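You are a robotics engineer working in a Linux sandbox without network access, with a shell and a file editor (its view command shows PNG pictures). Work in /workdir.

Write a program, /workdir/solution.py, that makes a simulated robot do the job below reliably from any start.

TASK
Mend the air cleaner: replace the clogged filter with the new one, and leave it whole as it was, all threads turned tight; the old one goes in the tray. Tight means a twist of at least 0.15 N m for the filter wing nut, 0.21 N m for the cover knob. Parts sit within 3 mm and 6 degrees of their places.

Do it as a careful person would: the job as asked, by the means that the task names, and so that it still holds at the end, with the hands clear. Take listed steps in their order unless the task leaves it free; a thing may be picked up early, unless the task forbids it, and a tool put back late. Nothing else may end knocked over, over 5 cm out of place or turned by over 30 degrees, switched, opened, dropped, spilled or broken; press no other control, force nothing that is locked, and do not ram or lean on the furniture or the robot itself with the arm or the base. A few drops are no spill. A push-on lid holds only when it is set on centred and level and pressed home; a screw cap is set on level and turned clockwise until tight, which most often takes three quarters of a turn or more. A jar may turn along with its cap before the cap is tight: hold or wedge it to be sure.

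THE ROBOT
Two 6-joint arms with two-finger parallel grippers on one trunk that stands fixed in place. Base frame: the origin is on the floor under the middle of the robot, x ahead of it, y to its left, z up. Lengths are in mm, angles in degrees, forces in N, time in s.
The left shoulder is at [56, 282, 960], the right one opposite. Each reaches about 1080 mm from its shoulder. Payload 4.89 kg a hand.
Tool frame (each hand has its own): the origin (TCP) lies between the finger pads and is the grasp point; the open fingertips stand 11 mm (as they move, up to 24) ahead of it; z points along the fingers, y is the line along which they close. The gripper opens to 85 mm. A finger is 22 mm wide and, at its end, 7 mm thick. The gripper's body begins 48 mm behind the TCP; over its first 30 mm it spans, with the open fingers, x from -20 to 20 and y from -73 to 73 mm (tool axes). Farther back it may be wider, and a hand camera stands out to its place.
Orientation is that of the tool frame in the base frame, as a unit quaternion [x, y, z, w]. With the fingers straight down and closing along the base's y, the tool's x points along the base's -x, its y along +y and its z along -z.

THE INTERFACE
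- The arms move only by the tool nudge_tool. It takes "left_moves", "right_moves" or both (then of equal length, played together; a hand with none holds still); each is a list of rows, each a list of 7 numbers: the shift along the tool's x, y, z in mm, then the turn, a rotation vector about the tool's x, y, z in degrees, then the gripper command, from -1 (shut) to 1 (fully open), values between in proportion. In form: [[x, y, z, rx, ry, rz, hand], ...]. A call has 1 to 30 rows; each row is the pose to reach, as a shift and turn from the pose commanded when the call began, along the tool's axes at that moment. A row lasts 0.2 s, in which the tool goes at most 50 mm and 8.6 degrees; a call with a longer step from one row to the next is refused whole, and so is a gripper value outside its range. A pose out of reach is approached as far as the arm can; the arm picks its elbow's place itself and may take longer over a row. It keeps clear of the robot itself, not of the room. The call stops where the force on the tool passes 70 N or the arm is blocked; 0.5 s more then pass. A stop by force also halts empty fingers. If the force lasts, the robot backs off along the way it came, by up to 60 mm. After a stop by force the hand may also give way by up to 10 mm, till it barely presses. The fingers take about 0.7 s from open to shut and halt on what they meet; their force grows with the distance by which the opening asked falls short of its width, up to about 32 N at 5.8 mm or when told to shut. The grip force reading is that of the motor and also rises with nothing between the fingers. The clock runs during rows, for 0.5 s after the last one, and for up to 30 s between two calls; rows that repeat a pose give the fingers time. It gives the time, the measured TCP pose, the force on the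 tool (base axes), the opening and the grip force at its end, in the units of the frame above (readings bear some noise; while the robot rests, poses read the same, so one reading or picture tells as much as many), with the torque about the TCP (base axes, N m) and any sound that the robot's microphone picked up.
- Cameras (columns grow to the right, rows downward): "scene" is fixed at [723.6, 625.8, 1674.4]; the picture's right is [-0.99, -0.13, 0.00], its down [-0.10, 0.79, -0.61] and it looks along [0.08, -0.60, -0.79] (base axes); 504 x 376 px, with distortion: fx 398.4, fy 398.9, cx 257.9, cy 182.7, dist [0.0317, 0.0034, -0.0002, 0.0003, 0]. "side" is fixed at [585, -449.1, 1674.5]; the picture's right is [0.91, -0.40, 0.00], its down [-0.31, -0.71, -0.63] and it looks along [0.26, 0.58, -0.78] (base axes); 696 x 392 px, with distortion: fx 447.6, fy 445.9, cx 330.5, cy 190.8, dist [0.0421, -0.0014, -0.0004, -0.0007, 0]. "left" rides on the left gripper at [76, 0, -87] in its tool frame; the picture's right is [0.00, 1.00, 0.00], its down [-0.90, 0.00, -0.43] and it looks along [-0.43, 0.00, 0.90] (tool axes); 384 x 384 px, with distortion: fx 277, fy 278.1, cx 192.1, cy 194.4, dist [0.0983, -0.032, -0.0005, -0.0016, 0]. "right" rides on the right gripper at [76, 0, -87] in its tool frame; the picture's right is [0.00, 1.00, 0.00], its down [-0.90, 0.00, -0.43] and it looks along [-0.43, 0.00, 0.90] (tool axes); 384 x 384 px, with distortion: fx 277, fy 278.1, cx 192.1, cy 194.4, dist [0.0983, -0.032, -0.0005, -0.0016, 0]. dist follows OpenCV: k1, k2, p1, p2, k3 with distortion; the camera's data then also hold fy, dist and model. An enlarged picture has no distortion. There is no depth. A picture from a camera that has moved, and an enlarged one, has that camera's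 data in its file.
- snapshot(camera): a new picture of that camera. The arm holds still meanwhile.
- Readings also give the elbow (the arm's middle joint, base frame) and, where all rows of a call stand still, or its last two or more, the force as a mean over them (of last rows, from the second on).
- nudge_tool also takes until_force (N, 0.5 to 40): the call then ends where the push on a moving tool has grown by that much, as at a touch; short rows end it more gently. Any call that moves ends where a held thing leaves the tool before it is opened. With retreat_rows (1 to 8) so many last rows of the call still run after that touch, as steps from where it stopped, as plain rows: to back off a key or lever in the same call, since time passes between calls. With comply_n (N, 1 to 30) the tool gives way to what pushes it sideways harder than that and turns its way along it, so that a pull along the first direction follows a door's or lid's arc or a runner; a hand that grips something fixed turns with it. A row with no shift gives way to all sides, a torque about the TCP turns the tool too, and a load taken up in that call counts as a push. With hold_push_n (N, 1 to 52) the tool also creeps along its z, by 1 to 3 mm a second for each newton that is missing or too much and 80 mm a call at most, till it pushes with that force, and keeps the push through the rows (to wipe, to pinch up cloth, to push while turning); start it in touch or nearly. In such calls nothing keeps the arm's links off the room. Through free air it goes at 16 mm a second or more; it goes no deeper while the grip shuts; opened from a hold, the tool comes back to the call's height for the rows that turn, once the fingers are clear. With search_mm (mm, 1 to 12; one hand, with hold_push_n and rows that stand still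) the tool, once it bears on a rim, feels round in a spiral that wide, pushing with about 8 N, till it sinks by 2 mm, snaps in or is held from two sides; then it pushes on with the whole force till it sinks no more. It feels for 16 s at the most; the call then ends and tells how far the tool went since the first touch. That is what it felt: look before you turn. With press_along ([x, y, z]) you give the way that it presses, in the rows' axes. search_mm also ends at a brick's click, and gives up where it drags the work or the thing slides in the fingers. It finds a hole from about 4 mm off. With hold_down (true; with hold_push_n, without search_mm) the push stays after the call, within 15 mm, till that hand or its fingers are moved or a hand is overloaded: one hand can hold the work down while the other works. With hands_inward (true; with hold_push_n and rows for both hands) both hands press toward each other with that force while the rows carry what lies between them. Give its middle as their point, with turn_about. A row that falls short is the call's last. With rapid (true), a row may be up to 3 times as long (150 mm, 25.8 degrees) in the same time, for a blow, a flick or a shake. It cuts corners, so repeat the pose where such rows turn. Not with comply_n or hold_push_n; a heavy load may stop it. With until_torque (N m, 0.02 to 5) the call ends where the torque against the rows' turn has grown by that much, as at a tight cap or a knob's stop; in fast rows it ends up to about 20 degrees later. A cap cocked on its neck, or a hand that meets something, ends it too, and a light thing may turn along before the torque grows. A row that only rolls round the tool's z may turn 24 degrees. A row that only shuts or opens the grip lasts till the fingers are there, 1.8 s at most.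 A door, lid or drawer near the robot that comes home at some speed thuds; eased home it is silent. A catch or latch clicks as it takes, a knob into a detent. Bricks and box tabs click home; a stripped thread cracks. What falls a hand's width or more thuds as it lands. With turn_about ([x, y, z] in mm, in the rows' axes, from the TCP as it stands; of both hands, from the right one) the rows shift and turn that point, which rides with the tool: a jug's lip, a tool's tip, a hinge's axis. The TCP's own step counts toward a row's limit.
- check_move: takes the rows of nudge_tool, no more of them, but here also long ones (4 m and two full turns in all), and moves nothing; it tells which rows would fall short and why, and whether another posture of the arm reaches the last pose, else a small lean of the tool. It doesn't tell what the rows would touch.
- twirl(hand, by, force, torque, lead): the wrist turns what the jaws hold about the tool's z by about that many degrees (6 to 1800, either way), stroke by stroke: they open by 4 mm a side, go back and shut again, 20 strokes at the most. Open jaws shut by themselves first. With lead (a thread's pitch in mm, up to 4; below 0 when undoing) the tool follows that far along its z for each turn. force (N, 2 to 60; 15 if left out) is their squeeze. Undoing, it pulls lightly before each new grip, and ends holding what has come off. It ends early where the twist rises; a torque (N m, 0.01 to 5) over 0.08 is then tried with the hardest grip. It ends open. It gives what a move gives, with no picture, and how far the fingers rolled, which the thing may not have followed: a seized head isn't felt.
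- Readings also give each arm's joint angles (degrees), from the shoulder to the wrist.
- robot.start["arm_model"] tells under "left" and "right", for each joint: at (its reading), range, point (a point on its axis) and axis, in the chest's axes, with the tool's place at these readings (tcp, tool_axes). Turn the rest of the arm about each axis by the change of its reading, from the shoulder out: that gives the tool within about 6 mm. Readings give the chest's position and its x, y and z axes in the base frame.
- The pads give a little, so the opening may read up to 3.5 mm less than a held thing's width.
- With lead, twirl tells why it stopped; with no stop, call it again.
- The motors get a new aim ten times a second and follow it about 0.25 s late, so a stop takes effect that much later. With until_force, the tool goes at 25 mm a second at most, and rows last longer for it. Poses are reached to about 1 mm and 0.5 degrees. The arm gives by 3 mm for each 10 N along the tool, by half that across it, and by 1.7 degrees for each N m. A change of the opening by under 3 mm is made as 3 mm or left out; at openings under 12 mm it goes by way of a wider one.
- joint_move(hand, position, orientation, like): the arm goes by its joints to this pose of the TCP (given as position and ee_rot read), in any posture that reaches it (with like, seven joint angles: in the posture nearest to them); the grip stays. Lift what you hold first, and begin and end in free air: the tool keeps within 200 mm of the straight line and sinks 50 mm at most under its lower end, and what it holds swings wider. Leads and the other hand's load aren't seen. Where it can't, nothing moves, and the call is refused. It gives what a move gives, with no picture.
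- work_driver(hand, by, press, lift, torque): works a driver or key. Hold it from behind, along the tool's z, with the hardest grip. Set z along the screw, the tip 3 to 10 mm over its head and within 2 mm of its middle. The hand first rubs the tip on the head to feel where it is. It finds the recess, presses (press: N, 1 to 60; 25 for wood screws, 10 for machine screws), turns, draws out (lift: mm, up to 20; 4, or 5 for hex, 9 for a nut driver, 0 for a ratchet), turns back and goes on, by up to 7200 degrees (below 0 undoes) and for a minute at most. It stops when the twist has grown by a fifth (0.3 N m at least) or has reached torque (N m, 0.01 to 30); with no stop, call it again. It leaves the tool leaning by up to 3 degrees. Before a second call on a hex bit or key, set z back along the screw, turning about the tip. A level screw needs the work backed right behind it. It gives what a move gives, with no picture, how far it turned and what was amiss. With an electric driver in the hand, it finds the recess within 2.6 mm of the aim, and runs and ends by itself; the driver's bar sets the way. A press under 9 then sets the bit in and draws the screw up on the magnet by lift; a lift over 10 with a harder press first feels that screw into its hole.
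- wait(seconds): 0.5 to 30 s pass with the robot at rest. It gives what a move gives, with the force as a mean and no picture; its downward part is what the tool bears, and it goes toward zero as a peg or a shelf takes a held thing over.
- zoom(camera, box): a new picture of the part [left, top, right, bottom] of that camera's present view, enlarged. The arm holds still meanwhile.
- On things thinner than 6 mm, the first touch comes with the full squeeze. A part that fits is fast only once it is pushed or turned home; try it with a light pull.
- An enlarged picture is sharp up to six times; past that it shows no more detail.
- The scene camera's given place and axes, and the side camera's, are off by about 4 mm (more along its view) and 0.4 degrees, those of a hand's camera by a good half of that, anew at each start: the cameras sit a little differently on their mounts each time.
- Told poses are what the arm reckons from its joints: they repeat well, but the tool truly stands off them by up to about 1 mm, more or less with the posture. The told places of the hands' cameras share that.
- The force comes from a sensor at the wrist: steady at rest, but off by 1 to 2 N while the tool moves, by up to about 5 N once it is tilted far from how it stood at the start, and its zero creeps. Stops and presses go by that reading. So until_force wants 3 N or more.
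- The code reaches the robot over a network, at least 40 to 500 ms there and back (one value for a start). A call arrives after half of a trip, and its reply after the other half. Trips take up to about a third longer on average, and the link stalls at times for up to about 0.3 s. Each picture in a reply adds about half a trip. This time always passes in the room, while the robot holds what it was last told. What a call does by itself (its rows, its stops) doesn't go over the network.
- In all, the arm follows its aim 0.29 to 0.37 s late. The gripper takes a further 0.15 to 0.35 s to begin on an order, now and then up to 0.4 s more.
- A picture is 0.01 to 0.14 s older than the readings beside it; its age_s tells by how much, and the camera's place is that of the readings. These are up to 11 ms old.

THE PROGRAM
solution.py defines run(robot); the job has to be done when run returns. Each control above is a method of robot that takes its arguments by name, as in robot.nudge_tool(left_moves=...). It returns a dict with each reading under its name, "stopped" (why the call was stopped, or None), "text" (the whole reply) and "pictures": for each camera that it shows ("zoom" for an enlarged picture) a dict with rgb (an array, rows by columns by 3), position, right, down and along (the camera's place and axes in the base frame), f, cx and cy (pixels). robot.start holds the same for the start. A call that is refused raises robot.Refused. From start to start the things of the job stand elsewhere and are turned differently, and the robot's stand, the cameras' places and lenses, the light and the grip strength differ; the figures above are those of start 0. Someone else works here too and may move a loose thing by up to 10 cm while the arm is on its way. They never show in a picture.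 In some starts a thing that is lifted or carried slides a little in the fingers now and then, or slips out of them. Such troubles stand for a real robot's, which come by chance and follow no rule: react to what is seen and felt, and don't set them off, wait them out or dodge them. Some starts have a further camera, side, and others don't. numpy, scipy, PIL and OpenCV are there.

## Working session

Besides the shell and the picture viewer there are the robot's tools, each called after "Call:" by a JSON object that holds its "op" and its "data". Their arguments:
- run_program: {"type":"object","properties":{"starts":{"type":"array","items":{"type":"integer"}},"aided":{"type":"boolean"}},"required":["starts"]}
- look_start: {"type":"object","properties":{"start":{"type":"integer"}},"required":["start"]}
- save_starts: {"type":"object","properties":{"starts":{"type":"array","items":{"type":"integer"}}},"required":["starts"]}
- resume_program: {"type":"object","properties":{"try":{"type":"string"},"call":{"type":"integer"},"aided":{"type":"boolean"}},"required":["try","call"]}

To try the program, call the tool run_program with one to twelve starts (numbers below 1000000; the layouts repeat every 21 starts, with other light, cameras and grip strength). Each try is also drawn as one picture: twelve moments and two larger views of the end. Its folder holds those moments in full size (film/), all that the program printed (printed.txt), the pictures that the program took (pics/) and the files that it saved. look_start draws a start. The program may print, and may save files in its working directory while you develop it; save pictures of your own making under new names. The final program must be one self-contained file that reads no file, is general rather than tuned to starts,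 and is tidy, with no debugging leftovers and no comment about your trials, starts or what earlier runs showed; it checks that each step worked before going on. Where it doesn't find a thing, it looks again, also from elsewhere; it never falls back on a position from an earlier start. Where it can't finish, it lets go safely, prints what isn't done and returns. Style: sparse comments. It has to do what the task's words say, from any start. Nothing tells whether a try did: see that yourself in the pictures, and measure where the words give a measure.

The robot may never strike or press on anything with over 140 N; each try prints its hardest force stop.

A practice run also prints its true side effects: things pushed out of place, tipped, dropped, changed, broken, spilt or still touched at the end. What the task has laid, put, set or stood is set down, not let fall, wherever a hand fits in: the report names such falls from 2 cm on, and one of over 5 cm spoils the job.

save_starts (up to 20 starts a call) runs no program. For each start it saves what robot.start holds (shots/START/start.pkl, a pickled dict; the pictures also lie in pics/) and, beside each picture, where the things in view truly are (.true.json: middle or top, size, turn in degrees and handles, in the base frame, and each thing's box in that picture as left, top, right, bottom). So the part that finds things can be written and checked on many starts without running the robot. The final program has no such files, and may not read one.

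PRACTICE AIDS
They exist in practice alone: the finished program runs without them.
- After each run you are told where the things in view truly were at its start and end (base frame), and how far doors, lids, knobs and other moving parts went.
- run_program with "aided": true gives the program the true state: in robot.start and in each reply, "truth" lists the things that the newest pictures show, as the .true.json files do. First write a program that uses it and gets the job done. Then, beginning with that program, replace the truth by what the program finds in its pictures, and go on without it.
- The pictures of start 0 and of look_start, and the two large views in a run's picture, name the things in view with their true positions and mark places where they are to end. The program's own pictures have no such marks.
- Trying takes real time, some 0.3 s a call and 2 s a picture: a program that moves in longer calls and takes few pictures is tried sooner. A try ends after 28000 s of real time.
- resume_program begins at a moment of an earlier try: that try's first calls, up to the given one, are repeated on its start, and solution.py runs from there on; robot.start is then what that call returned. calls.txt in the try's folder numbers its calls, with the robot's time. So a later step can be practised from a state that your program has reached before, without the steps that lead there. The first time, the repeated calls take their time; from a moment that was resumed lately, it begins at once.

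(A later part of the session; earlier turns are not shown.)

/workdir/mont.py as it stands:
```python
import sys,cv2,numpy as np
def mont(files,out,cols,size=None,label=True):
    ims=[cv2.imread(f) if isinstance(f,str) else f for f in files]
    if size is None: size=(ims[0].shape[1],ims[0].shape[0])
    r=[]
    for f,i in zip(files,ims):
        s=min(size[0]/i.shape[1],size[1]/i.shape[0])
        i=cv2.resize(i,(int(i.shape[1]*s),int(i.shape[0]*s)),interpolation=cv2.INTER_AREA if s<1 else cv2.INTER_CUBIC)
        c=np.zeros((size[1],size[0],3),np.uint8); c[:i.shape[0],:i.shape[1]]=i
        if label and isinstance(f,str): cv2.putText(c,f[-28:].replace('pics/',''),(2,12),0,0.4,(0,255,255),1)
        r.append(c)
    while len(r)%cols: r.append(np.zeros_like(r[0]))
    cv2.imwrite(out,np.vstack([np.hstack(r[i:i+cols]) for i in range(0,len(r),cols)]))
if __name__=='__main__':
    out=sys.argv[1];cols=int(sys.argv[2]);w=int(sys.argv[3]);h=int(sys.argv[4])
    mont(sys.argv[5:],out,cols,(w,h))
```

View /workdir/v/a.png

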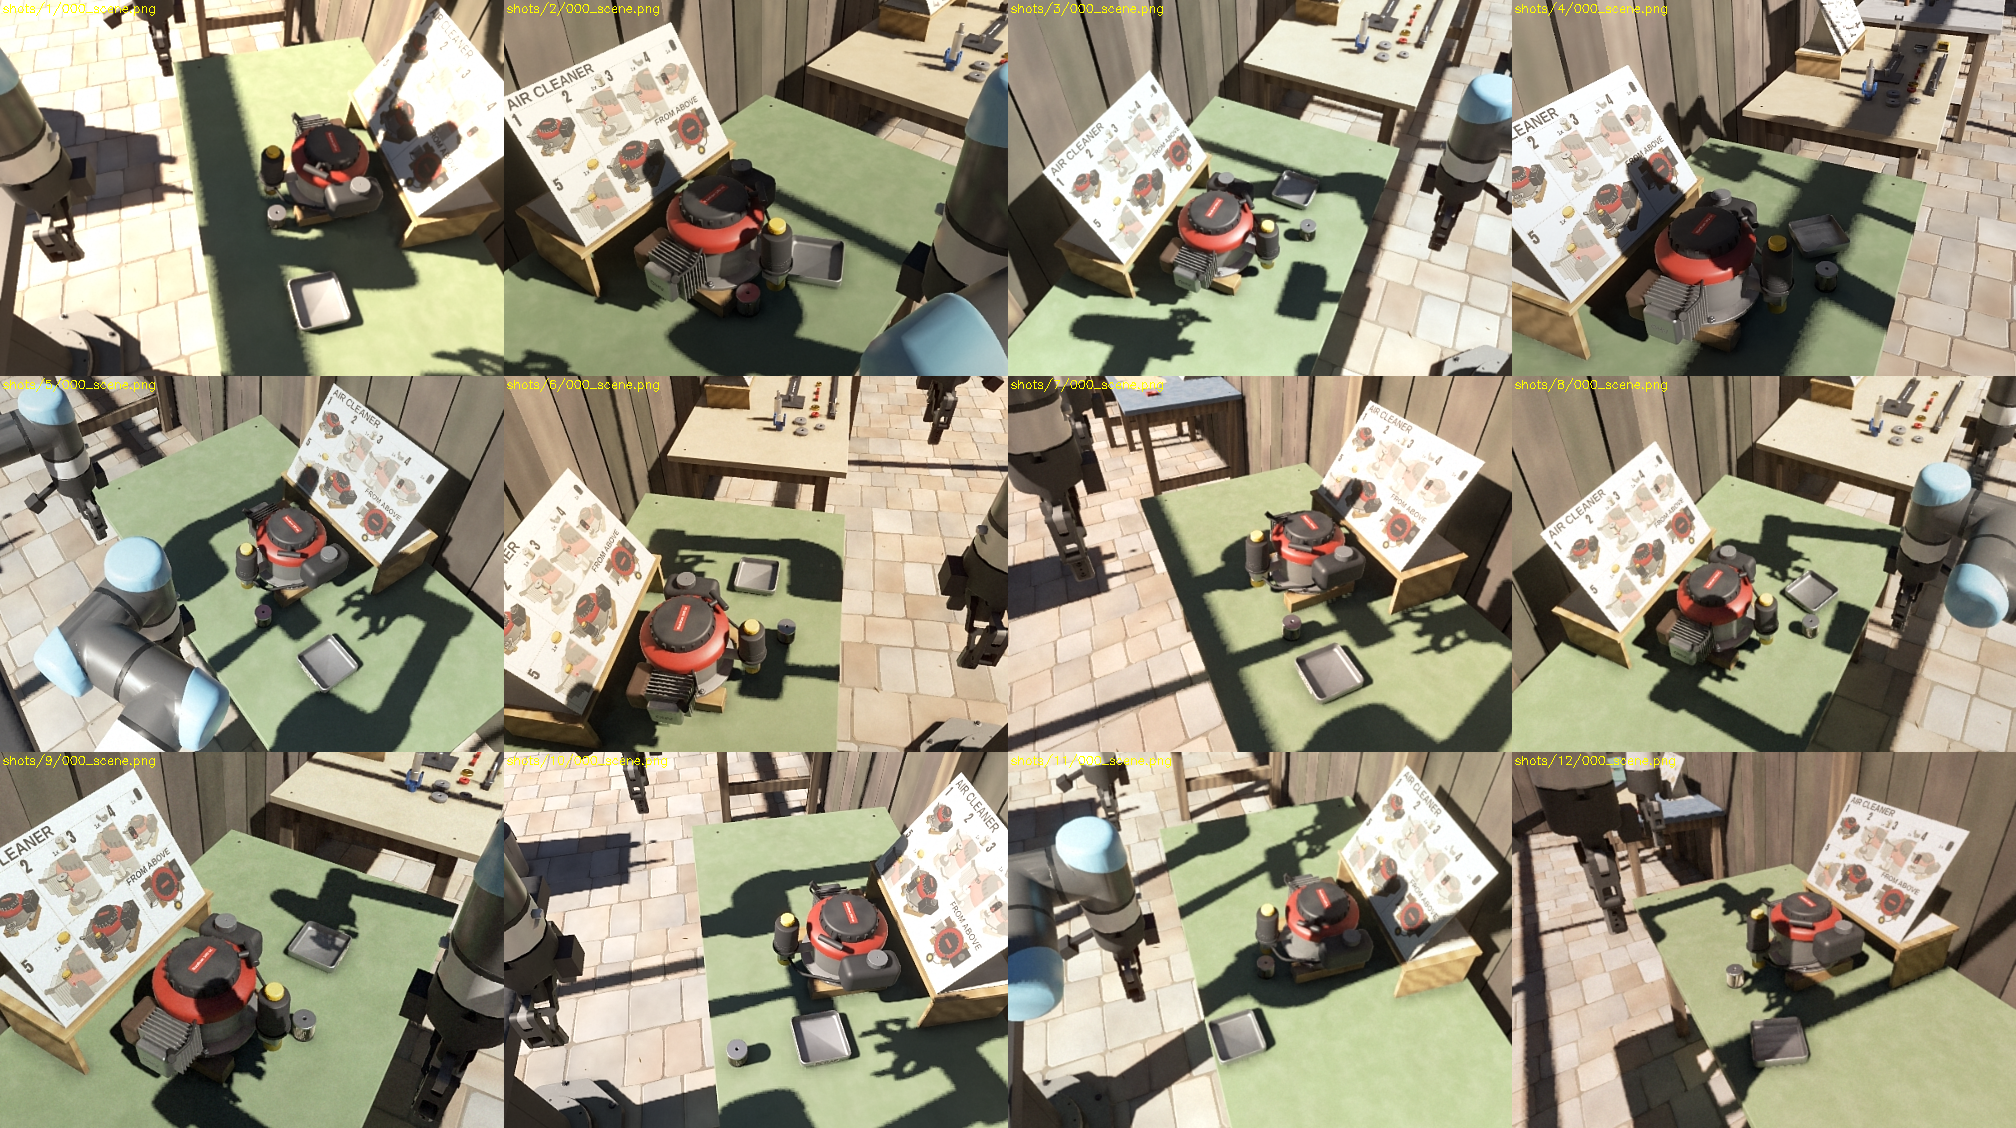

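View /workdir/v/b.png

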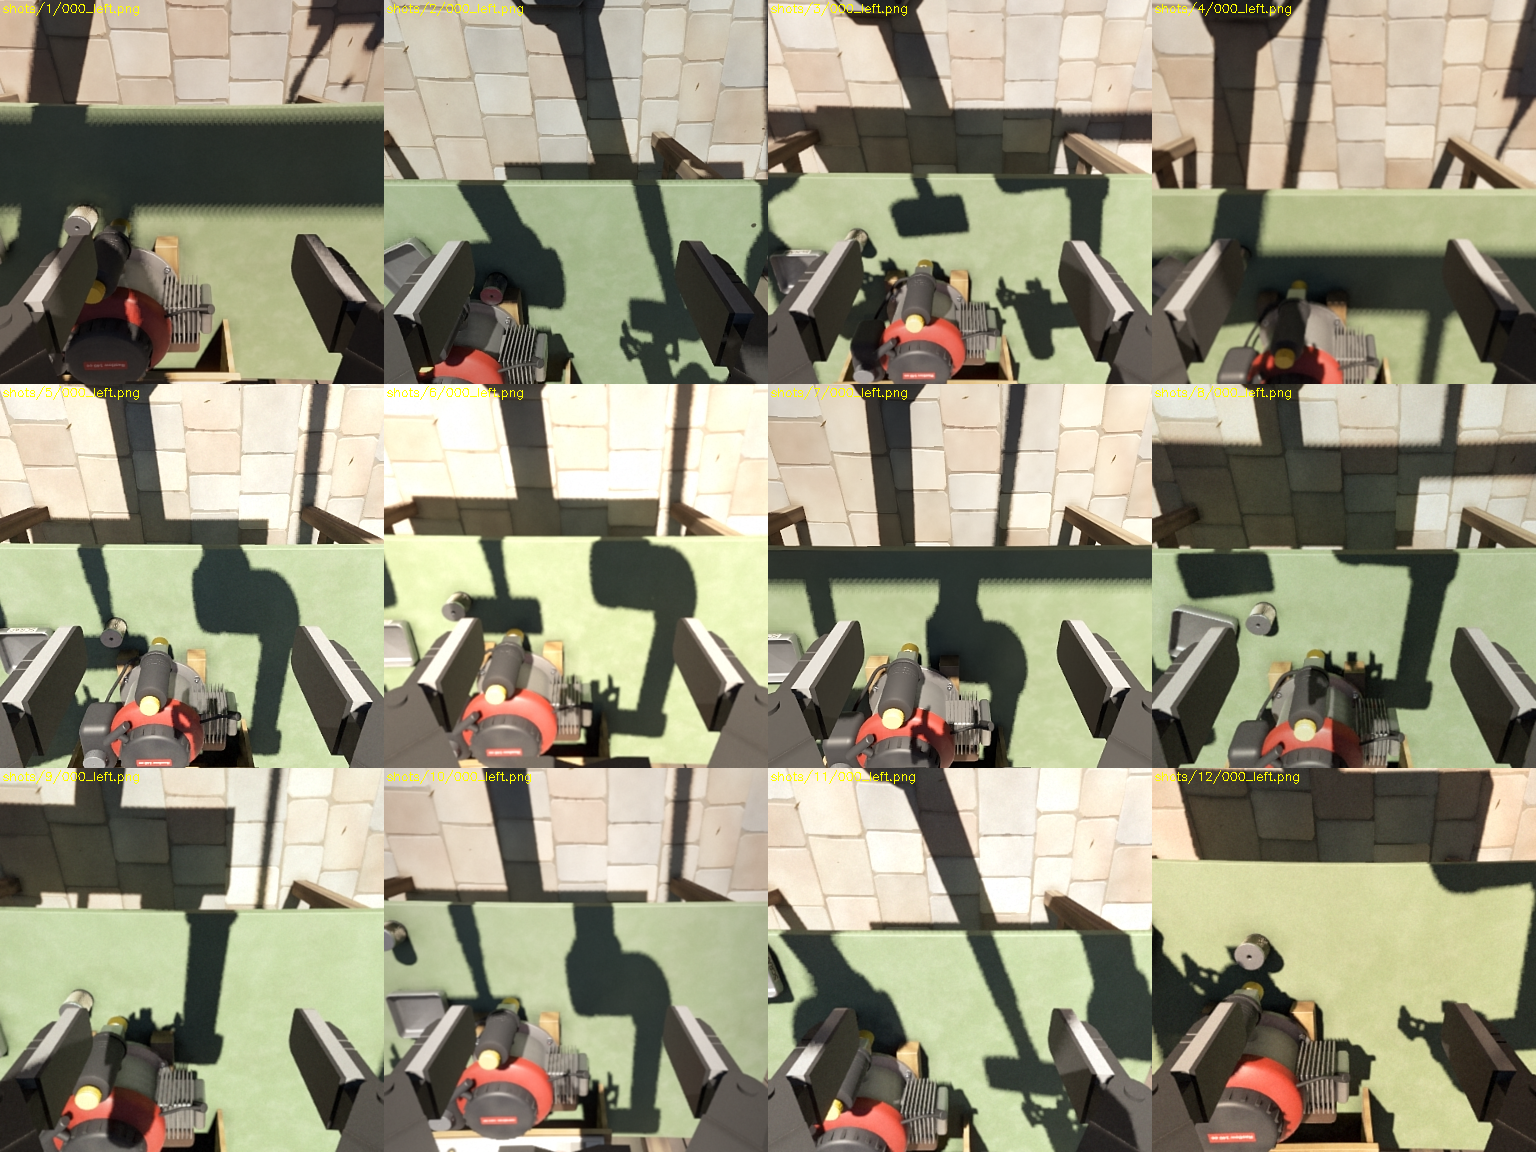

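```bash
cd /workdir && cat > base.py <<'E'
import numpy as np, cv2, pickle
from scipy.spatial.transform import Rotation as Rot

def down(yaw=0.0, lean=0.0):
    return (Rot.from_euler('z', yaw, degrees=True) * Rot.from_euler('y', -lean, degrees=True) * Rot.from_quat([0, 1, 0, 0])).as_matrix()

class Arm:
    def __init__(s, robot, name):
        s.r, s.n = robot, name
        s.last = robot.start
        s.grip = 1.0
    @property
    def p(s): return np.array(s.last[s.n + '_position'], float)
    @property
    def R(s): return Rot.from_quat(s.last[s.n + '_ee_rot']).as_matrix()
    @property
    def width(s): return s.last[s.n + '_gripper_width']
    def rows(s, rows, **kw):
        s.last = s.r.nudge_tool(**{s.n + '_moves': [[float(v) for v in r] for r in rows]}, **kw)
        s.grip = rows[-1][6]
        print(s.n, 't', s.last['time'], s.p, np.round(Rot.from_matrix(s.R @ down().T).as_rotvec(degrees=True), 1), 'F', s.last[s.n + '_force'], 'M', s.last[s.n + '_moment'], 'w', s.width, s.last[s.n + '_grasp_force'], s.last['stopped'], list(s.last['pictures']))
        return s.last
    def go(s, p=None, R=None, w=None, step=35, **kw):
        p = s.p if p is None else np.array(p, float)
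        R = s.R if R is None else R
        g = s.grip if w is None else w / 42.5 - 1
        while True:
            d = s.R.T @ (p - s.p)
            rv = Rot.from_matrix(s.R.T @ R).as_rotvec(degrees=True)
            n = int(max(1, np.ceil(np.linalg.norm(d) / step), np.ceil(np.linalg.norm(rv) / 8)))
            r = s.rows([[*(d * k / n), *(rv * k / n), g] for k in range(1, min(n, 30) + 1)], **kw)
            if n <= 30 or r['stopped']: return r
    def cam_at(s, target, dist, R):
        along = R @ np.array([-0.43, 0, 0.903])
        return np.array(target) - along * dist - R @ np.array([76, 0, -87])

def project(c, P):
    q = np.array(P, float) - c['position']
    x, y = q @ c['right'] / (q @ c['along']), q @ c['down'] / (q @ c['along'])
    k = c.get('dist', [0] * 5)
    r2 = x * x + y * y
    g = 1 + k[0] * r2 + k[1] * r2 * r2
    return np.stack([c['cx'] + c['f'] * x * g, c['cy'] + c.get('fy', c['f']) * y * g], -1)
def zoom_at(robot, arm, P, half):
    c = robot.snapshot(camera=arm.n)['pictures'][arm.n]
    u, v = project(c, P)
    box = [int(u - half), int(v - half), int(u + half), int(v + half)]
    r = robot.zoom(camera=arm.n, box=box)
    print(box, {k: (x if k != 'rgb' else x.shape) for k, x in r['pictures']['zoom'].items()})
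    return r
E
cat base.py > solution.py; cat >> solution.py <<'E'
def run(robot):
    r = robot.zoom(camera='side', box=[380, 0, 600, 220]); print(r['text'])
    L = Arm(robot, 'left')
    R = down(0, 25)
    r = L.go([800, 150, 1130], R); print(r['text'])
    r = robot.snapshot(camera='left'); print(r['text'])
    robot.zoom(camera='left', box=[40, 120, 344, 384])
    L.go(L.cam_at([820,150,930], 220, down(0,0)), down(0,0))
    zoom_at(robot, L, [820,150,900], 80)
    zoom_at(robot, L, [820,150,943], 35)
    L.go(L.cam_at([820,150,880], 260, down(0,40)), down(0,40))
    zoom_at(robot, L, [820,150,880], 110)
    L.go(L.cam_at([664,53,780], 220, down(0,0))+[0,0,60], down(0,0))
    zoom_at(robot, L, [664,53,770], 45)
    print(robot.check_move(left_moves=[[-300,-300,0,0,0,0,1]])['text'])
    r = robot.wait(seconds=0.5); print(r['text'], r.keys())
E
```

```text
(no output)
```

Call:
{"op": "run_program", "data": {"starts": [0], "aided": true}}

```text
start 0: the program ran to its end; ended at 19 s after 17 calls; force stops 0; side effects: none; picture: runs/003_start0/film.png
truly, at the start (base frame, mm): new filter middle [664.0, 53.0, 765.0], turned -56.0 degrees; air cleaner cover middle [820.0, 150.0, 893.0], turned -90.0 degrees; cover knob middle [820.0, 150.0, 943.0], turned -90.0 degrees; scrap pan top [799.0, -69.0, 744.0], turned 74.0 degrees
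truly, at the end (base frame, mm): new filter middle [664.0, 53.0, 765.0], turned -56.0 degrees; air cleaner cover middle [820.0, 150.0, 893.0], turned -90.0 degrees; cover knob middle [820.0, 150.0, 943.0], turned -90.0 degrees; scrap pan top [799.0, -69.0, 744.0], turned 74.0 degrees; tray middle [799.0, -69.0, 752.0], turned 74.0 degrees
4.363e-01,  2.000e-04, -8.998e-01]), 'f': 670.5, 'cx': 191.9, 'cy': 230.5, 'age_s': 0.038, 'rgb': (384, 384, 3)}
[157, 165, 227, 235] {'position': array([ 724.7,  149.3, 1128.3]), 'right': array([-0.003 ,  1.    , -0.0013]), 'down': array([0.8997, 0.0033, 0.4364]), 'along': array([ 4.363e-01,  2.000e-04, -8.997e-01]), 'f': 1523.2, 'cx': 192.3, 'cy': 161.3, 'age_s': 0.021, 'rgb': (384, 384, 3)}
left t 11.6 [697.  150.9 970.3] [ -0.1 -39.9  -0.2] F [-0.5, -1.4, 1.4] M [0.16, 0.08, 0.12] w 85.2 0.2 None []
[83, 85, 303, 305] {'position': array([582.6, 150.7, 988.4]), 'right': array([7.8e-03, 1.0e+00, 9.0e-04]), 'down': array([ 0.4183, -0.0041,  0.9083]), 'along': array([ 0.9083, -0.0067, -0.4183]), 'f': 490.4, 'cx': 190.1, 'cy': 190.8, 'age_s': 0.034, 'rgb': (384, 384, 3)}
left t 15.2 [645.5  52.7 951.3] [0.3 0.1 0. ] F [0.3, 1.0, -0.2] M [-0.14, 0.05, 0.0] w 85.2 0.1 None []
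[146, 120, 236, 210] {'position': array([ 569.5,   51.8, 1038.8]), 'right': array([0.0022, 1.    , 0.0058]), 'down': array([ 0.9045, -0.0045,  0.4265]), 'along': array([ 0.4266,  0.0043, -0.9044]), 'f': 1185.3, 'cx': 196.5, 'cy': 316.0, 'age_s': 0.027, 'rgb': (384, 384, 3)}
left hand would fall short: row 1 (row 1: joint 3 at its end (1 is at the shoulder); short by 218.0 mm and 0.0 degrees; no clear posture reaches the last pose from here)
time: 18.3
left_position: [645.7, 52.8, 951.3]
left_ee_rot: [0.0, 1.0, 0.003, -0.002]
left_force: [0.3, 1.1, 0.0]
left_mean force: [0.29, 1.06, -0.01]
left_moment: [-0.16, 0.05, -0.01]
left_gripper_width: 85.2
left_grasp_force: 0.1
left_joint angles: [21.0, 29.8, 0.0, 80.3, 109.9, 90.2, 21.0]
left_elbow: [254.8, 337.9, 1329.0]
right_position: [532.9, -174.1, 1191.9]
right_ee_rot: [0.001, 1.0, 0.0, 0.0]
right_force: [-0.1, -0.5, 0.4]
right_mean force: [-0.05, -0.33, 0.52]
right_moment: [0.08, 0.0, -0.01]
right_gripper_width: 85.2
right_grasp_force: 0.1
right_joint angles: [12.9, 3.6, 0.0, 79.1, 82.7, 90.0, 13.0]
right_elbow: [85.1, -407.0, 1384.1]
chest position: [-0.1, 0.0, 960.1]
chest axes: [[1.0, 0.0, 0.0], [0.0, 1.0, 0.0], [0.0, 0.0, 1.0]] dict_keys(['stopped', 'text', 'time', 'left_position', 'left_ee_rot', 'left_force', 'left_mean force', 'left_moment', 'left_gripper_width', 'left_grasp_force', 'left_joint angles', 'left_elbow', 'right_position', 'right_ee_rot', 'right_force', 'right_mean force', 'right_moment', 'right_gripper_width', 'right_grasp_force', 'right_joint angles', 'right_elbow', 'chest position', 'chest axes', 'truth', 'pictures'])
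```

```bash
cd /workdir && ls -R runs/003_start0 && head -c 6000 runs/003_start0/printed.txt | cut -c1-260; cat runs/003_start0/calls.txt; python3 mont.py v/a.png 4 500 500 runs/003_start0/pics/*.png
```

```text
runs/003_start0:
calls.txt
film
film.png
pics
printed.txt
solution.py

runs/003_start0/film:
00_0s.png
01_0s.png
02_7s.png
03_7s.png
04_7s.png
05_12s.png
06_12s.png
07_18s.png
08_18s.png
09_18s.png
10_19s.png
11_19s.png

runs/003_start0/pics:
000_left.json
000_left.png
000_right.json
000_right.png
000_scene.json
000_scene.png
000_side.json
000_side.png
001_zoom.json
001_zoom.png
003_left.json
003_left.png
004_zoom.json
004_zoom.png
007_left.json
007_left.png
008_zoom.json
008_zoom.png
009_left.json
009_left.png
010_zoom.json
010_zoom.png
012_left.json
012_left.png
014_zoom.json
014_zoom.png
016_left.json
016_left.png
017_zoom.json
017_zoom.png
1.78 times; it has an f, cx and cy of its own
left t 3.6 [ 799.9  149.8 1130.1] [  0.1 -24.7  -0.1] F [-1.3, -1.7, 1.1] M [0.19, -0.11, 0.09] w 85.2 0.0 None []
time: 3.6
left_position: [799.9, 149.8, 1130.1]
left_ee_rot: [0.001, 0.977, 0.001, 0.214]
left_force: [-1.3, -1.7, 1.1]
left_moment: [0.19, -0.11, 0.09]
left_gripper_width: 85.2
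left_grasp_force: 0.0
left_joint angles: [11.8, 27.8, 0.0, 66.2, 118.2, 95.0, 10.7]
left_elbow: [252.9, 373.1, 1336.0]
right_position: [532.8, -174.2, 1191.9]
right_ee_rot: [0.001, 1.0, 0.0, 0.0]
right_force: [0.1, -0.3, 0.0]
right_moment: [0.05, 0.02, 0.04]
right_gripper_width: 85.2
right_grasp_force: 0.1
right_joint angles: [12.9, 3.6, 0.0, 79.1, 82.7, 90.0, 13.0]
right_elbow: [85.1, -407.0, 1384.1]
left joints allow a turn about the tool's z of: [180.0, -160.0]
chest position: [-0.1, -0.1, 960.1]
chest axes: [[1.0, -0.0001, 0.0], [0.0001, 1.0, 0.0001], [0.0, -0.0001, 1.0]]
taken
left t 6.8 [ 801.7  150.  1041.7] [-0.2 -0.5  0.3] F [-0.4, 0.0, -0.2] M [0.01, -0.04, 0.0] w 85.2 0.0 None []
[112, 98, 272, 258] {'position': array([ 724.7,  149.3, 1128.3]), 'right': array([-0.003 ,  1.    , -0.0013]), 'down': array([0.8998, 0.0033, 0.4364]), 'along': array([ 4.363e-01,  2.000e-04, -8.998e-01]), 'f': 670.5, 'cx': 191.9, 'cy': 230.5, 'age_s': 0.038, 
[157, 165, 227, 235] {'position': array([ 724.7,  149.3, 1128.3]), 'right': array([-0.003 ,  1.    , -0.0013]), 'down': array([0.8997, 0.0033, 0.4364]), 'along': array([ 4.363e-01,  2.000e-04, -8.997e-01]), 'f': 1523.2, 'cx': 192.3, 'cy': 161.3, 'age_s': 0.021
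left t 11.6 [697.  150.9 970.3] [ -0.1 -39.9  -0.2] F [-0.5, -1.4, 1.4] M [0.16, 0.08, 0.12] w 85.2 0.2 None []
[83, 85, 303, 305] {'position': array([582.6, 150.7, 988.4]), 'right': array([7.8e-03, 1.0e+00, 9.0e-04]), 'down': array([ 0.4183, -0.0041,  0.9083]), 'along': array([ 0.9083, -0.0067, -0.4183]), 'f': 490.4, 'cx': 190.1, 'cy': 190.8, 'age_s': 0.034, 'rgb': (38
left t 15.2 [645.5  52.7 951.3] [0.3 0.1 0. ] F [0.3, 1.0, -0.2] M [-0.14, 0.05, 0.0] w 85.2 0.1 None []
[146, 120, 236, 210] {'position': array([ 569.5,   51.8, 1038.8]), 'right': array([0.0022, 1.    , 0.0058]), 'down': array([ 0.9045, -0.0045,  0.4265]), 'along': array([ 0.4266,  0.0043, -0.9044]), 'f': 1185.3, 'cx': 196.5, 'cy': 316.0, 'age_s': 0.027, 'rgb': 
left hand would fall short: row 1 (row 1: joint 3 at its end (1 is at the shoulder); short by 218.0 mm and 0.0 degrees; no clear posture reaches the last pose from here)
time: 18.3
left_position: [645.7, 52.8, 951.3]
left_ee_rot: [0.0, 1.0, 0.003, -0.002]
left_force: [0.3, 1.1, 0.0]
left_mean force: [0.29, 1.06, -0.01]
left_moment: [-0.16, 0.05, -0.01]
left_gripper_width: 85.2
left_grasp_force: 0.1
left_joint angles: [21.0, 29.8, 0.0, 80.3, 109.9, 90.2, 21.0]
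left_elbow: [254.8, 337.9, 1329.0]
right_position: [532.9, -174.1, 1191.9]
right_ee_rot: [0.001, 1.0, 0.0, 0.0]
right_force: [-0.1, -0.5, 0.4]
right_mean force: [-0.05, -0.33, 0.52]
right_moment: [0.08, 0.0, -0.01]
right_gripper_width: 85.2
right_grasp_force: 0.1
right_joint angles: [12.9, 3.6, 0.0, 79.1, 82.7, 90.0, 13.0]
right_elbow: [85.1, -407.0, 1384.1]
chest position: [-0.1, 0.0, 960.1]
chest axes: [[1.0, 0.0, 0.0], [0.0, 1.0, 0.0], [0.0, 0.0, 1.0]] dict_keys(['stopped', 'text', 'time', 'left_position', 'left_ee_rot', 'left_force', 'left_mean force', 'left_moment', 'left_gripper_width', 'left_grasp_force', 'left_joint angles', 'left_elbow', '
1 0.2 s zoom
2 3.6 s nudge_tool
3 4.0 s snapshot
4 4.7 s zoom
5 6.8 s nudge_tool
6 7.2 s snapshot
7 7.9 s zoom
8 8.6 s snapshot
9 9.2 s zoom
10 11.6 s nudge_tool
11 12.1 s snapshot
12 12.7 s zoom
13 15.2 s nudge_tool
14 15.6 s snapshot
15 16.3 s zoom
16 16.9 s check_move
17 18.3 s wait
```

View /workdir/v/a.png

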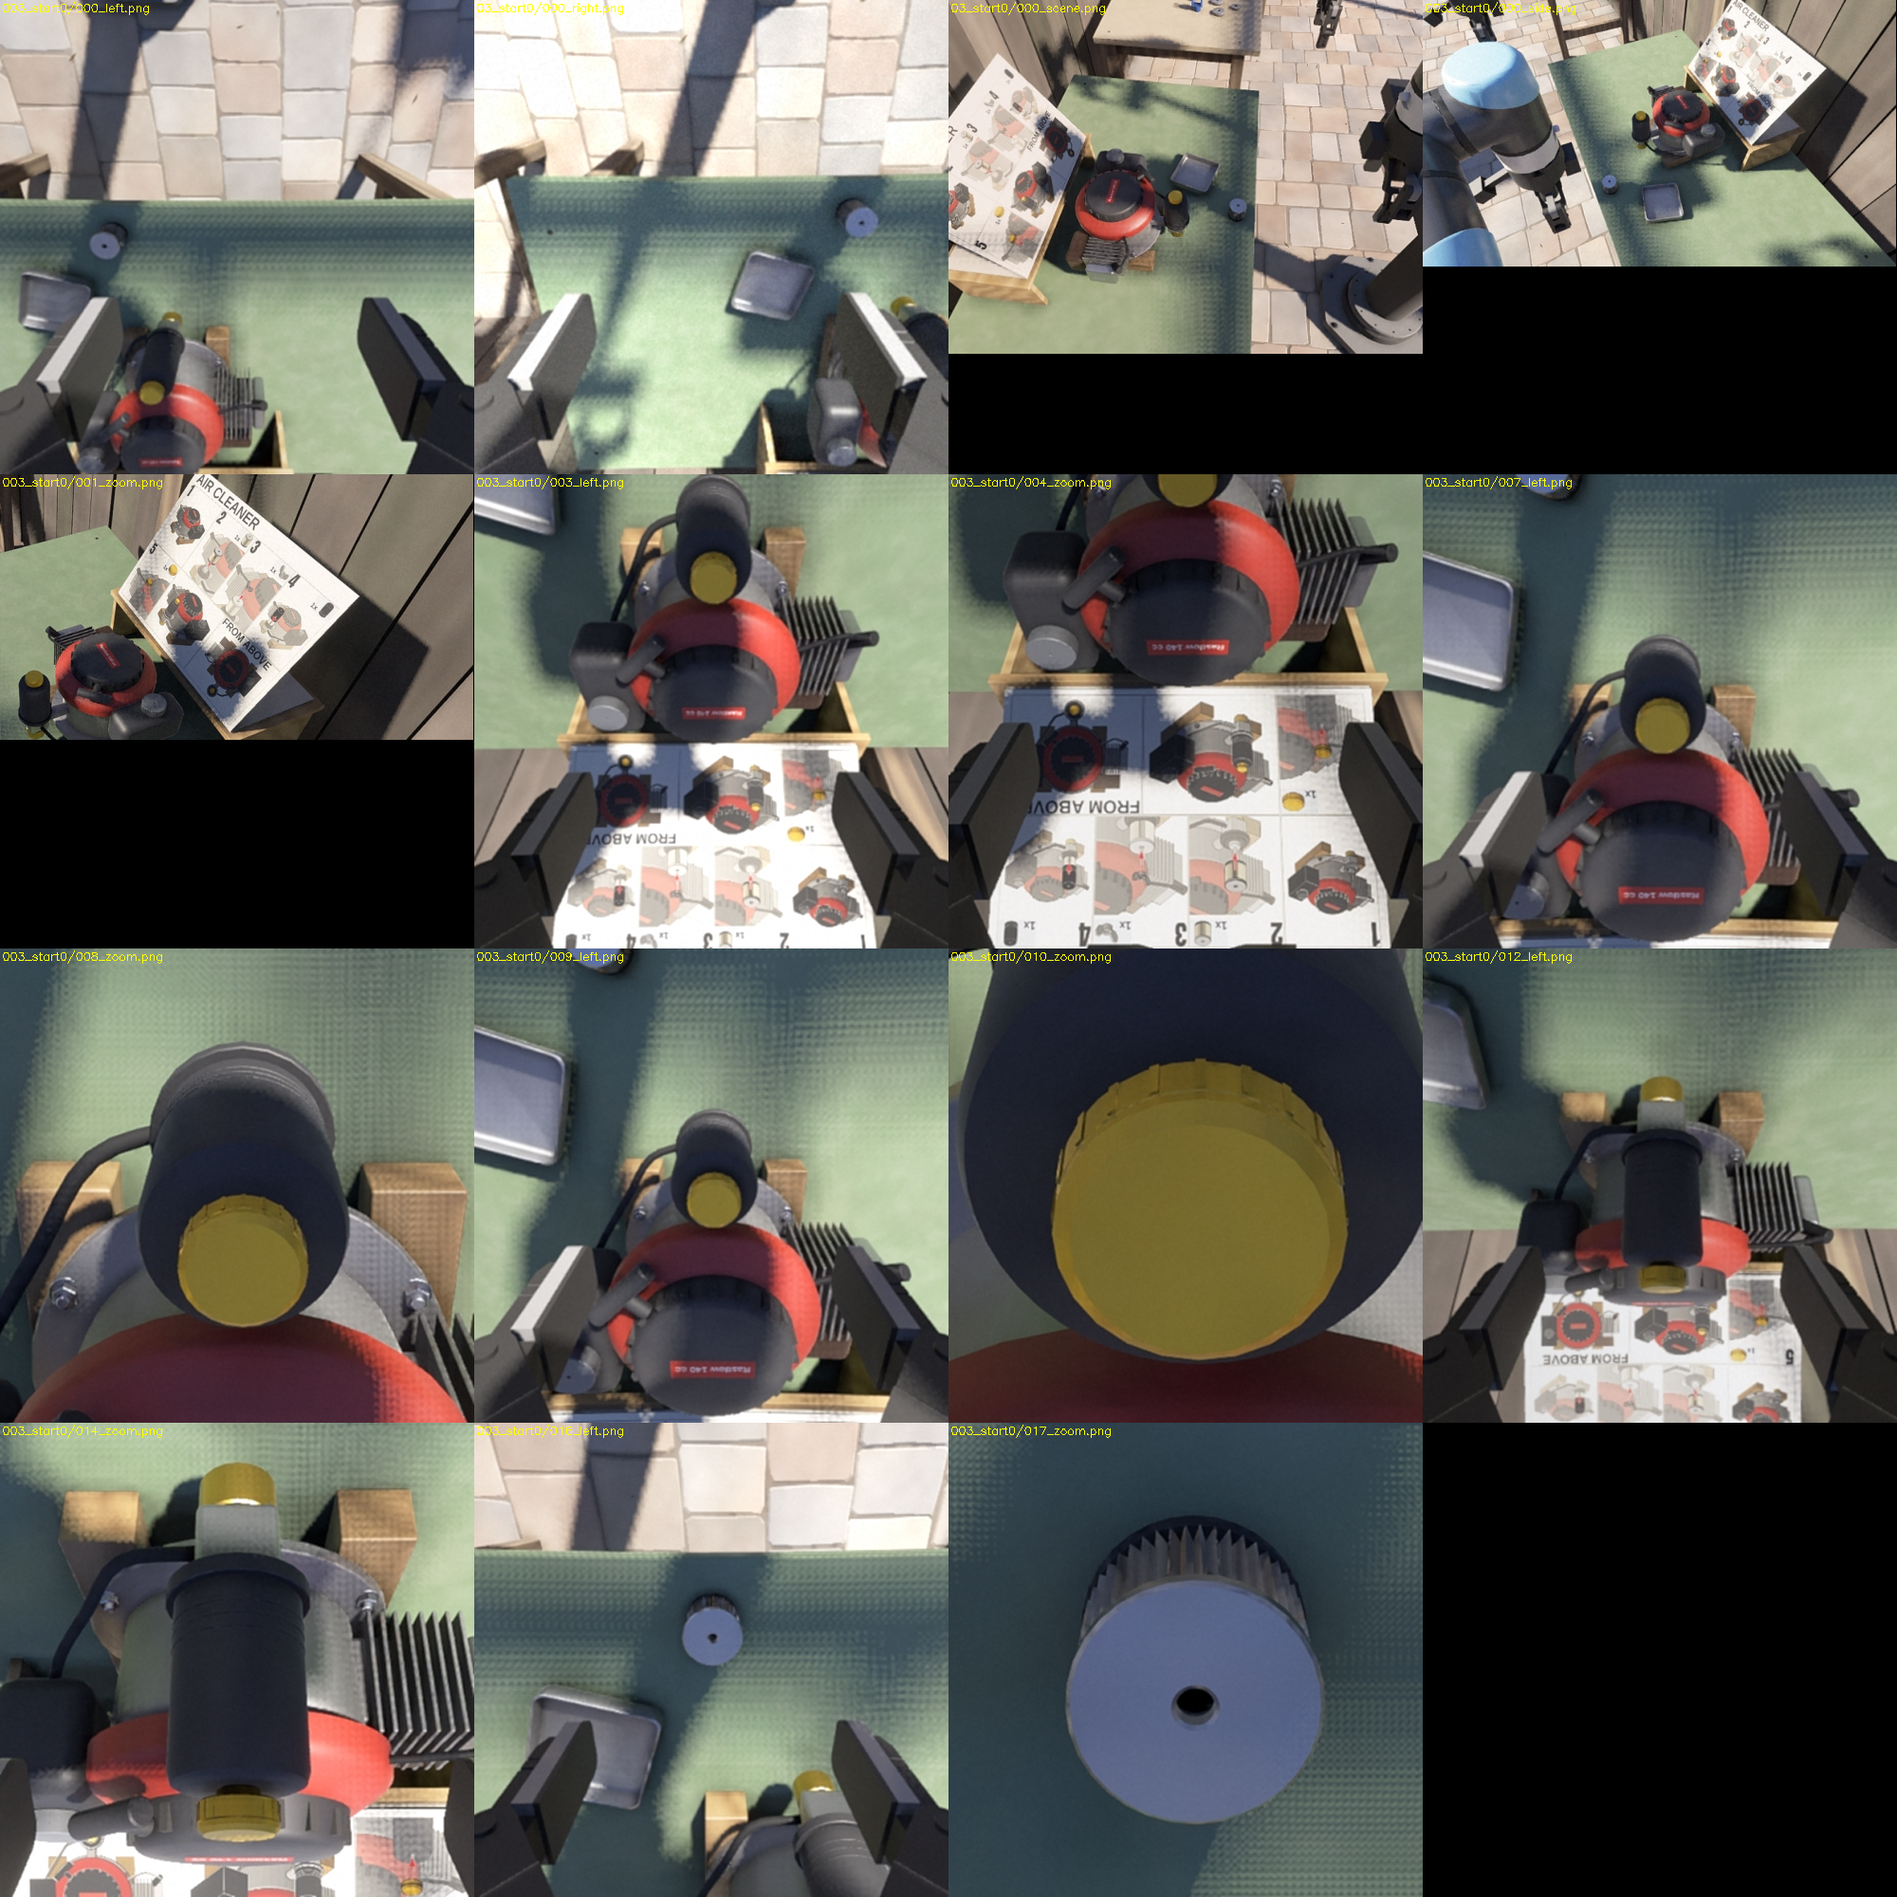

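```bash
cd /workdir && cat >> base.py <<'E'
def show(r, n):
    keep = [l for l in r['text'].split('\n') if not l.startswith(('right_' if n == 'left' else 'left_', 'chest', n + '_elbow', n + '_ee'))]
    print('   | ' + ' | '.join(keep))
def truth(r):
    for t in r.get('truth', []): print('   T', {k: v for k, v in t.items() if k != 'box'})
def twirl(A, **kw):
    A.last = A.r.twirl(hand=A.n, **kw); print('twirl', kw, A.last['stopped']); show(A.last, A.n)
    return A.last
def zoomcam(robot, cam, P, half):
    c = robot.start['pictures'][cam]
    u, v = project(c, P)
    h = half * c['rgb'].shape[1] / c['rgb'].shape[0]
    return robot.zoom(camera=cam, box=[int(u - h), int(v - half), int(u + h), int(v + half)])
E
cat base.py > solution.py; cat >> solution.py <<'E'
def run(robot):
    L = Arm(robot, 'left')
    L.go([720, 300, 1000], down())
    for w in (85, 58, 32, 8):
        L.go([720, 300, 775], down(), w=w); L.go()
        r = L.go([720, 300, 745], down(), until_force=4); show(r, 'left')
        L.last = robot.wait(seconds=0.5); show(L.last, 'left')
    L.go([720, 300, 1020], down(), w=50)
    L.go([820, 150, 1020], down())
    L.go([820, 150, 961], down())
    r = twirl(L, by=-720, force=30, lead=-1.0)
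    r = zoomcam(robot, 'side', [820, 150, 930], 32); truth(r)
    r = twirl(L, by=-1800, force=30, lead=-1.0)
    r = zoomcam(robot, 'side', [820, 150, 930], 32); truth(r)
    truth(robot.snapshot(camera='left'))
E
```

```text
(no output)
```

Call:
{"op": "run_program", "data": {"starts": [0], "aided": true}}

```text
start 0: the program ran to its end; ended at 186 s after 25 calls; force stops 0; side effects: none; picture: runs/004_start0/film.png
truly, at the start (base frame, mm): new filter middle [664.0, 53.0, 765.0], turned -56.0 degrees; air cleaner cover middle [820.0, 150.0, 893.0], turned -90.0 degrees; cover knob middle [820.0, 150.0, 943.0], turned -90.0 degrees; scrap pan top [799.0, -69.0, 744.0], turned 74.0 degrees
truly, at the end (base frame, mm): new filter middle [664.0, 53.0, 765.0], turned -56.0 degrees; air cleaner cover middle [820.0, 150.0, 893.0], turned -90.0 degrees; cover knob middle [820.0, 150.0, 947.0], turned 49.0 degrees; scrap pan top [799.0, -69.0, 744.0], turned 74.0 degrees; tray middle [799.0, -69.0, 752.0], turned 74.0 degrees; service leaflet middle [1209.0, 150.0, 1013.0], turned -90.0 degrees
.0, 945.0], 'size': [32.0, 32.0, 18.0], 'yaw': -91.0, 'tilt': 0, 'foot_top_z': [936.0, 954.0]}
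   T {'name': 'scrap pan', 'top': [799.0, -69.0, 744.0], 'size': [114.0, 114.0], 'yaw': 74.0}
   T {'name': 'tray', 'centre': [799.0, -69.0, 752.0], 'size': [120.0, 120.0, 25.0], 'yaw': 74.0, 'tilt': 0, 'foot_top_z': [740.0, 765.0]}
   T {'name': 'service leaflet', 'centre': [1209.0, 150.0, 1013.0], 'size': [420.0, 193.0, 265.0], 'yaw': -90.0, 'tilt': 0, 'foot_top_z': [880.0, 1145.0]}
twirl {'by': -1800, 'force': 30, 'lead': -1.0} None
   | time: 184.4 | left_position: [820.2, 149.9, 967.8] | left_force: [-0.2, -0.3, -1.2] | left_mean force: [0.15, -0.3, -1.21] | left_moment: [0.05, -0.02, 0.0] | left_gripper_width: 48.0 | left_grasp_force: 0.0 | left_joint angles: [10.2, 46.3, 0.0, 50.1, 96.2, 90.5, 149.3] | fingers rolled: -860.0 | strokes: 6
   T {'name': 'new filter', 'centre': [664.0, 53.0, 765.0], 'size': [48.0, 48.0, 50.0], 'yaw': -56.0, 'tilt': 0, 'foot_top_z': [740.0, 790.0]}
   T {'name': 'air cleaner cover', 'centre': [820.0, 150.0, 893.0], 'size': [58.0, 58.0, 82.0], 'yaw': -90.0, 'tilt': 0, 'foot_top_z': [852.0, 934.0]}
   T {'name': 'cover knob', 'centre': [820.0, 150.0, 947.0], 'size': [32.0, 32.0, 18.0], 'yaw': 49.0, 'tilt': 0, 'foot_top_z': [938.0, 956.0]}
   T {'name': 'scrap pan', 'top': [799.0, -69.0, 744.0], 'size': [114.0, 114.0], 'yaw': 74.0}
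   T {'name': 'tray', 'centre': [799.0, -69.0, 752.0], 'size': [120.0, 120.0, 25.0], 'yaw': 74.0, 'tilt': 0, 'foot_top_z': [740.0, 765.0]}
   T {'name': 'service leaflet', 'centre': [1209.0, 150.0, 1013.0], 'size': [420.0, 193.0, 265.0], 'yaw': -90.0, 'tilt': 0, 'foot_top_z': [880.0, 1145.0]}
   T {'name': 'new filter', 'centre': [664.0, 53.0, 765.0], 'size': [48.0, 48.0, 50.0], 'yaw': -56.0, 'tilt': 0, 'foot_top_z': [740.0, 790.0]}
   T {'name': 'air cleaner cover', 'centre': [820.0, 150.0, 893.0], 'size': [58.0, 58.0, 82.0], 'yaw': -90.0, 'tilt': 0, 'foot_top_z': [852.0, 934.0]}
   T {'name': 'cover knob', 'centre': [820.0, 150.0, 947.0], 'size': [32.0, 32.0, 18.0], 'yaw': 49.0, 'tilt': 0, 'foot_top_z': [938.0, 956.0]}
   T {'name': 'scrap pan', 'top': [799.0, -69.0, 744.0], 'size': [114.0, 114.0], 'yaw': 74.0}
   T {'name': 'tray', 'centre': [799.0, -69.0, 752.0], 'size': [120.0, 120.0, 25.0], 'yaw': 74.0, 'tilt': 0, 'foot_top_z': [740.0, 765.0]}
   T {'name': 'service leaflet', 'centre': [1209.0, 150.0, 1013.0], 'size': [420.0, 193.0, 265.0], 'yaw': -90.0, 'tilt': 0, 'foot_top_z': [880.0, 1145.0]}
```

```bash
cd /workdir; grep -v "   T " runs/004_start0/printed.txt | sed 's/left_//g; s/| joint angles[^|]*//' | cut -c1-330; ls runs/004_start0/pics; python3 mont.py v/a.png 2 600 340 runs/004_start0/pics/0[12]*zoom.png
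```

```text
left t 2.9 [719.7 299.6 999.6] [0.  0.1 0. ] F [0.5, 0.0, -0.2] M [-0.03, 0.06, 0.02] w 85.2 0.0 None []
left t 5.5 [720.4 300.9 774.7] [0.  0.1 0. ] F [-0.3, 0.0, -0.5] M [0.01, -0.04, 0.01] w 85.2 0.1 None []
left t 6.8 [720.4 300.8 775.1] [0. 0. 0.] F [-0.6, 0.1, -0.4] M [0.0, -0.07, 0.01] w 85.2 0.1 None []
left t 9.2 [720.3 300.3 751. ] [0. 0. 0.] F [-0.7, 0.5, 0.6] M [-0.06, -0.1, 0.01] w 85.2 0.0 stopped in row 1 (left hand): the force on the tool changed by as much as was asked; the commanded pose now lies on the row's line, as far along as the tool got []
   | time: 9.2 | position: [720.3, 300.3, 751.0] | force: [-0.7, 0.5, 0.6] | moment: [-0.06, -0.1, 0.01] | gripper_width: 85.2 | grasp_force: 0.0 | left joints allow a turn about the tool's z of: [170.0, -170.0] | stopped in row 1 (left hand): the force on the tool changed by as much as was asked; the commanded pose now lies on 
   | time: 10.7 | position: [720.2, 300.2, 751.0] | force: [-0.6, 0.5, 0.0] | mean force: [-0.63, 0.4, 0.13] | moment: [-0.08, -0.11, 0.01] | gripper_width: 85.2 | grasp_force: 0.2 
left t 12.8 [720.  300.  774.9] [0.  0.1 0. ] F [-0.4, 0.0, -0.9] M [0.0, -0.05, 0.0] w 58.4 0.0 None []
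left t 14.1 [720.  300.  774.9] [0.  0.1 0. ] F [-0.4, -0.1, -1.0] M [0.02, -0.04, 0.0] w 58.4 0.1 None []
left t 16.2 [719.6 299.9 759.4] [0.  0.1 0. ] F [-0.3, -0.4, 1.0] M [0.04, -0.04, 0.0] w 58.4 0.0 stopped in row 1 (left hand): the force on the tool changed by as much as was asked; the commanded pose now lies on the row's line, as far along as the tool got []
   | time: 16.2 | position: [719.6, 299.9, 759.4] | force: [-0.3, -0.4, 1.0] | moment: [0.04, -0.04, 0.0] | gripper_width: 58.4 | grasp_force: 0.0 | left joints allow a turn about the tool's z of: [170.0, -170.0] | stopped in row 1 (left hand): the force on the tool changed by as much as was asked; the commanded pose now lies on
   | time: 17.5 | position: [719.6, 299.9, 759.4] | force: [0.1, -0.1, -0.1] | mean force: [0.1, -0.09, 0.02] | moment: [0.03, -0.04, 0.02] | gripper_width: 58.4 | grasp_force: 0.0 
left t 19.7 [720.2 300.1 774.7] [ 0.  -0.1  0. ] F [-0.8, 0.0, -0.4] M [0.0, -0.11, -0.02] w 32.4 0.1 None []
left t 21.0 [720.2 300.1 774.8] [ 0.  -0.1  0. ] F [-0.8, -0.2, -0.6] M [0.03, -0.1, -0.02] w 32.4 0.0 None []
left t 22.8 [720.5 299.9 763.3] [ 0.  -0.1  0. ] F [-0.4, -0.1, 1.1] M [0.02, -0.02, 0.0] w 32.4 0.0 stopped in row 1 (left hand): the force on the tool changed by as much as was asked; the commanded pose now lies on the row's line, as far along as the tool got []
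   | time: 22.8 | position: [720.5, 299.9, 763.3] | force: [-0.4, -0.1, 1.1] | moment: [0.02, -0.02, 0.0] | gripper_width: 32.4 | grasp_force: 0.0 | left joints allow a turn about the tool's z of: [170.0, -170.0] | stopped in row 1 (left hand): the force on the tool changed by as much as was asked; the commanded pose now lies on
   | time: 24.3 | position: [720.5, 299.9, 763.3] | force: [-0.1, -0.4, -0.2] | mean force: [-0.26, -0.25, -0.05] | moment: [0.07, -0.02, 0.01] | gripper_width: 32.4 | grasp_force: 0.0 
left t 26.3 [719.6 299.7 775.3] [ 0.  -0.1  0. ] F [-0.2, 0.4, -1.5] M [-0.03, -0.03, 0.0] w 8.8 0.0 None []
left t 27.6 [719.6 299.8 775.2] [ 0.  -0.1  0. ] F [-0.2, 0.7, -1.5] M [-0.07, -0.03, 0.01] w 8.8 0.0 None []
left t 29.4 [719.8 299.8 764.4] [ 0.  -0.1  0. ] F [0.3, 0.4, -0.3] M [-0.05, 0.05, 0.02] w 8.8 0.2 stopped in row 1 (left hand): the force on the tool changed by as much as was asked; the commanded pose now lies on the row's line, as far along as the tool got []
   | time: 29.4 | position: [719.8, 299.8, 764.4] | force: [0.3, 0.4, -0.3] | moment: [-0.05, 0.05, 0.02] | gripper_width: 8.8 | grasp_force: 0.2 | left joints allow a turn about the tool's z of: [170.0, -170.0] | stopped in row 1 (left hand): the force on the tool changed by as much as was asked; the commanded pose now lies on 
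   | time: 30.9 | position: [719.8, 299.7, 764.4] | force: [0.2, 0.7, -0.7] | mean force: [0.24, 0.52, -0.54] | moment: [-0.08, 0.04, 0.02] | gripper_width: 8.8 | grasp_force: 0.0 
left t 33.7 [ 720.7  300.3 1020.4] [-0.1  0.1  0. ] F [-0.3, 0.4, 0.3] M [-0.07, -0.04, -0.02] w 50.0 0.1 None []
left t 36.2 [ 820.3  150.1 1019.2] [0.  0.2 0. ] F [0.0, -0.2, -0.6] M [0.02, -0.01, 0.0] w 50.0 0.0 None []
left t 37.7 [820.2 150.2 960.9] [ 0.  -0.3  0. ] F [-0.2, 0.1, 0.1] M [-0.02, 0.0, 0.02] w 50.0 0.1 None []
twirl {'by': -720, 'force': 30, 'lead': -1.0} None
   | time: 111.0 | position: [819.8, 150.3, 963.8] | force: [-0.1, -0.3, -0.1] | mean force: [-0.27, -0.38, -0.08] | moment: [0.03, -0.02, 0.02] | gripper_width: 48.0 | grasp_force: 0.1 | fingers rolled: -720.0 | strokes: 6
twirl {'by': -1800, 'force': 30, 'lead': -1.0} None
   | time: 184.4 | position: [820.2, 149.9, 967.8] | force: [-0.2, -0.3, -1.2] | mean force: [0.15, -0.3, -1.21] | moment: [0.05, -0.02, 0.0] | gripper_width: 48.0 | grasp_force: 0.0 | fingers rolled: -860.0 | strokes: 6
000_left.json
000_left.png
000_right.json
000_right.png
000_scene.json
000_scene.png
000_side.json
000_side.png
029_zoom.json
029_zoom.png
032_zoom.json
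032_zoom.png
033_left.json
033_left.png
```

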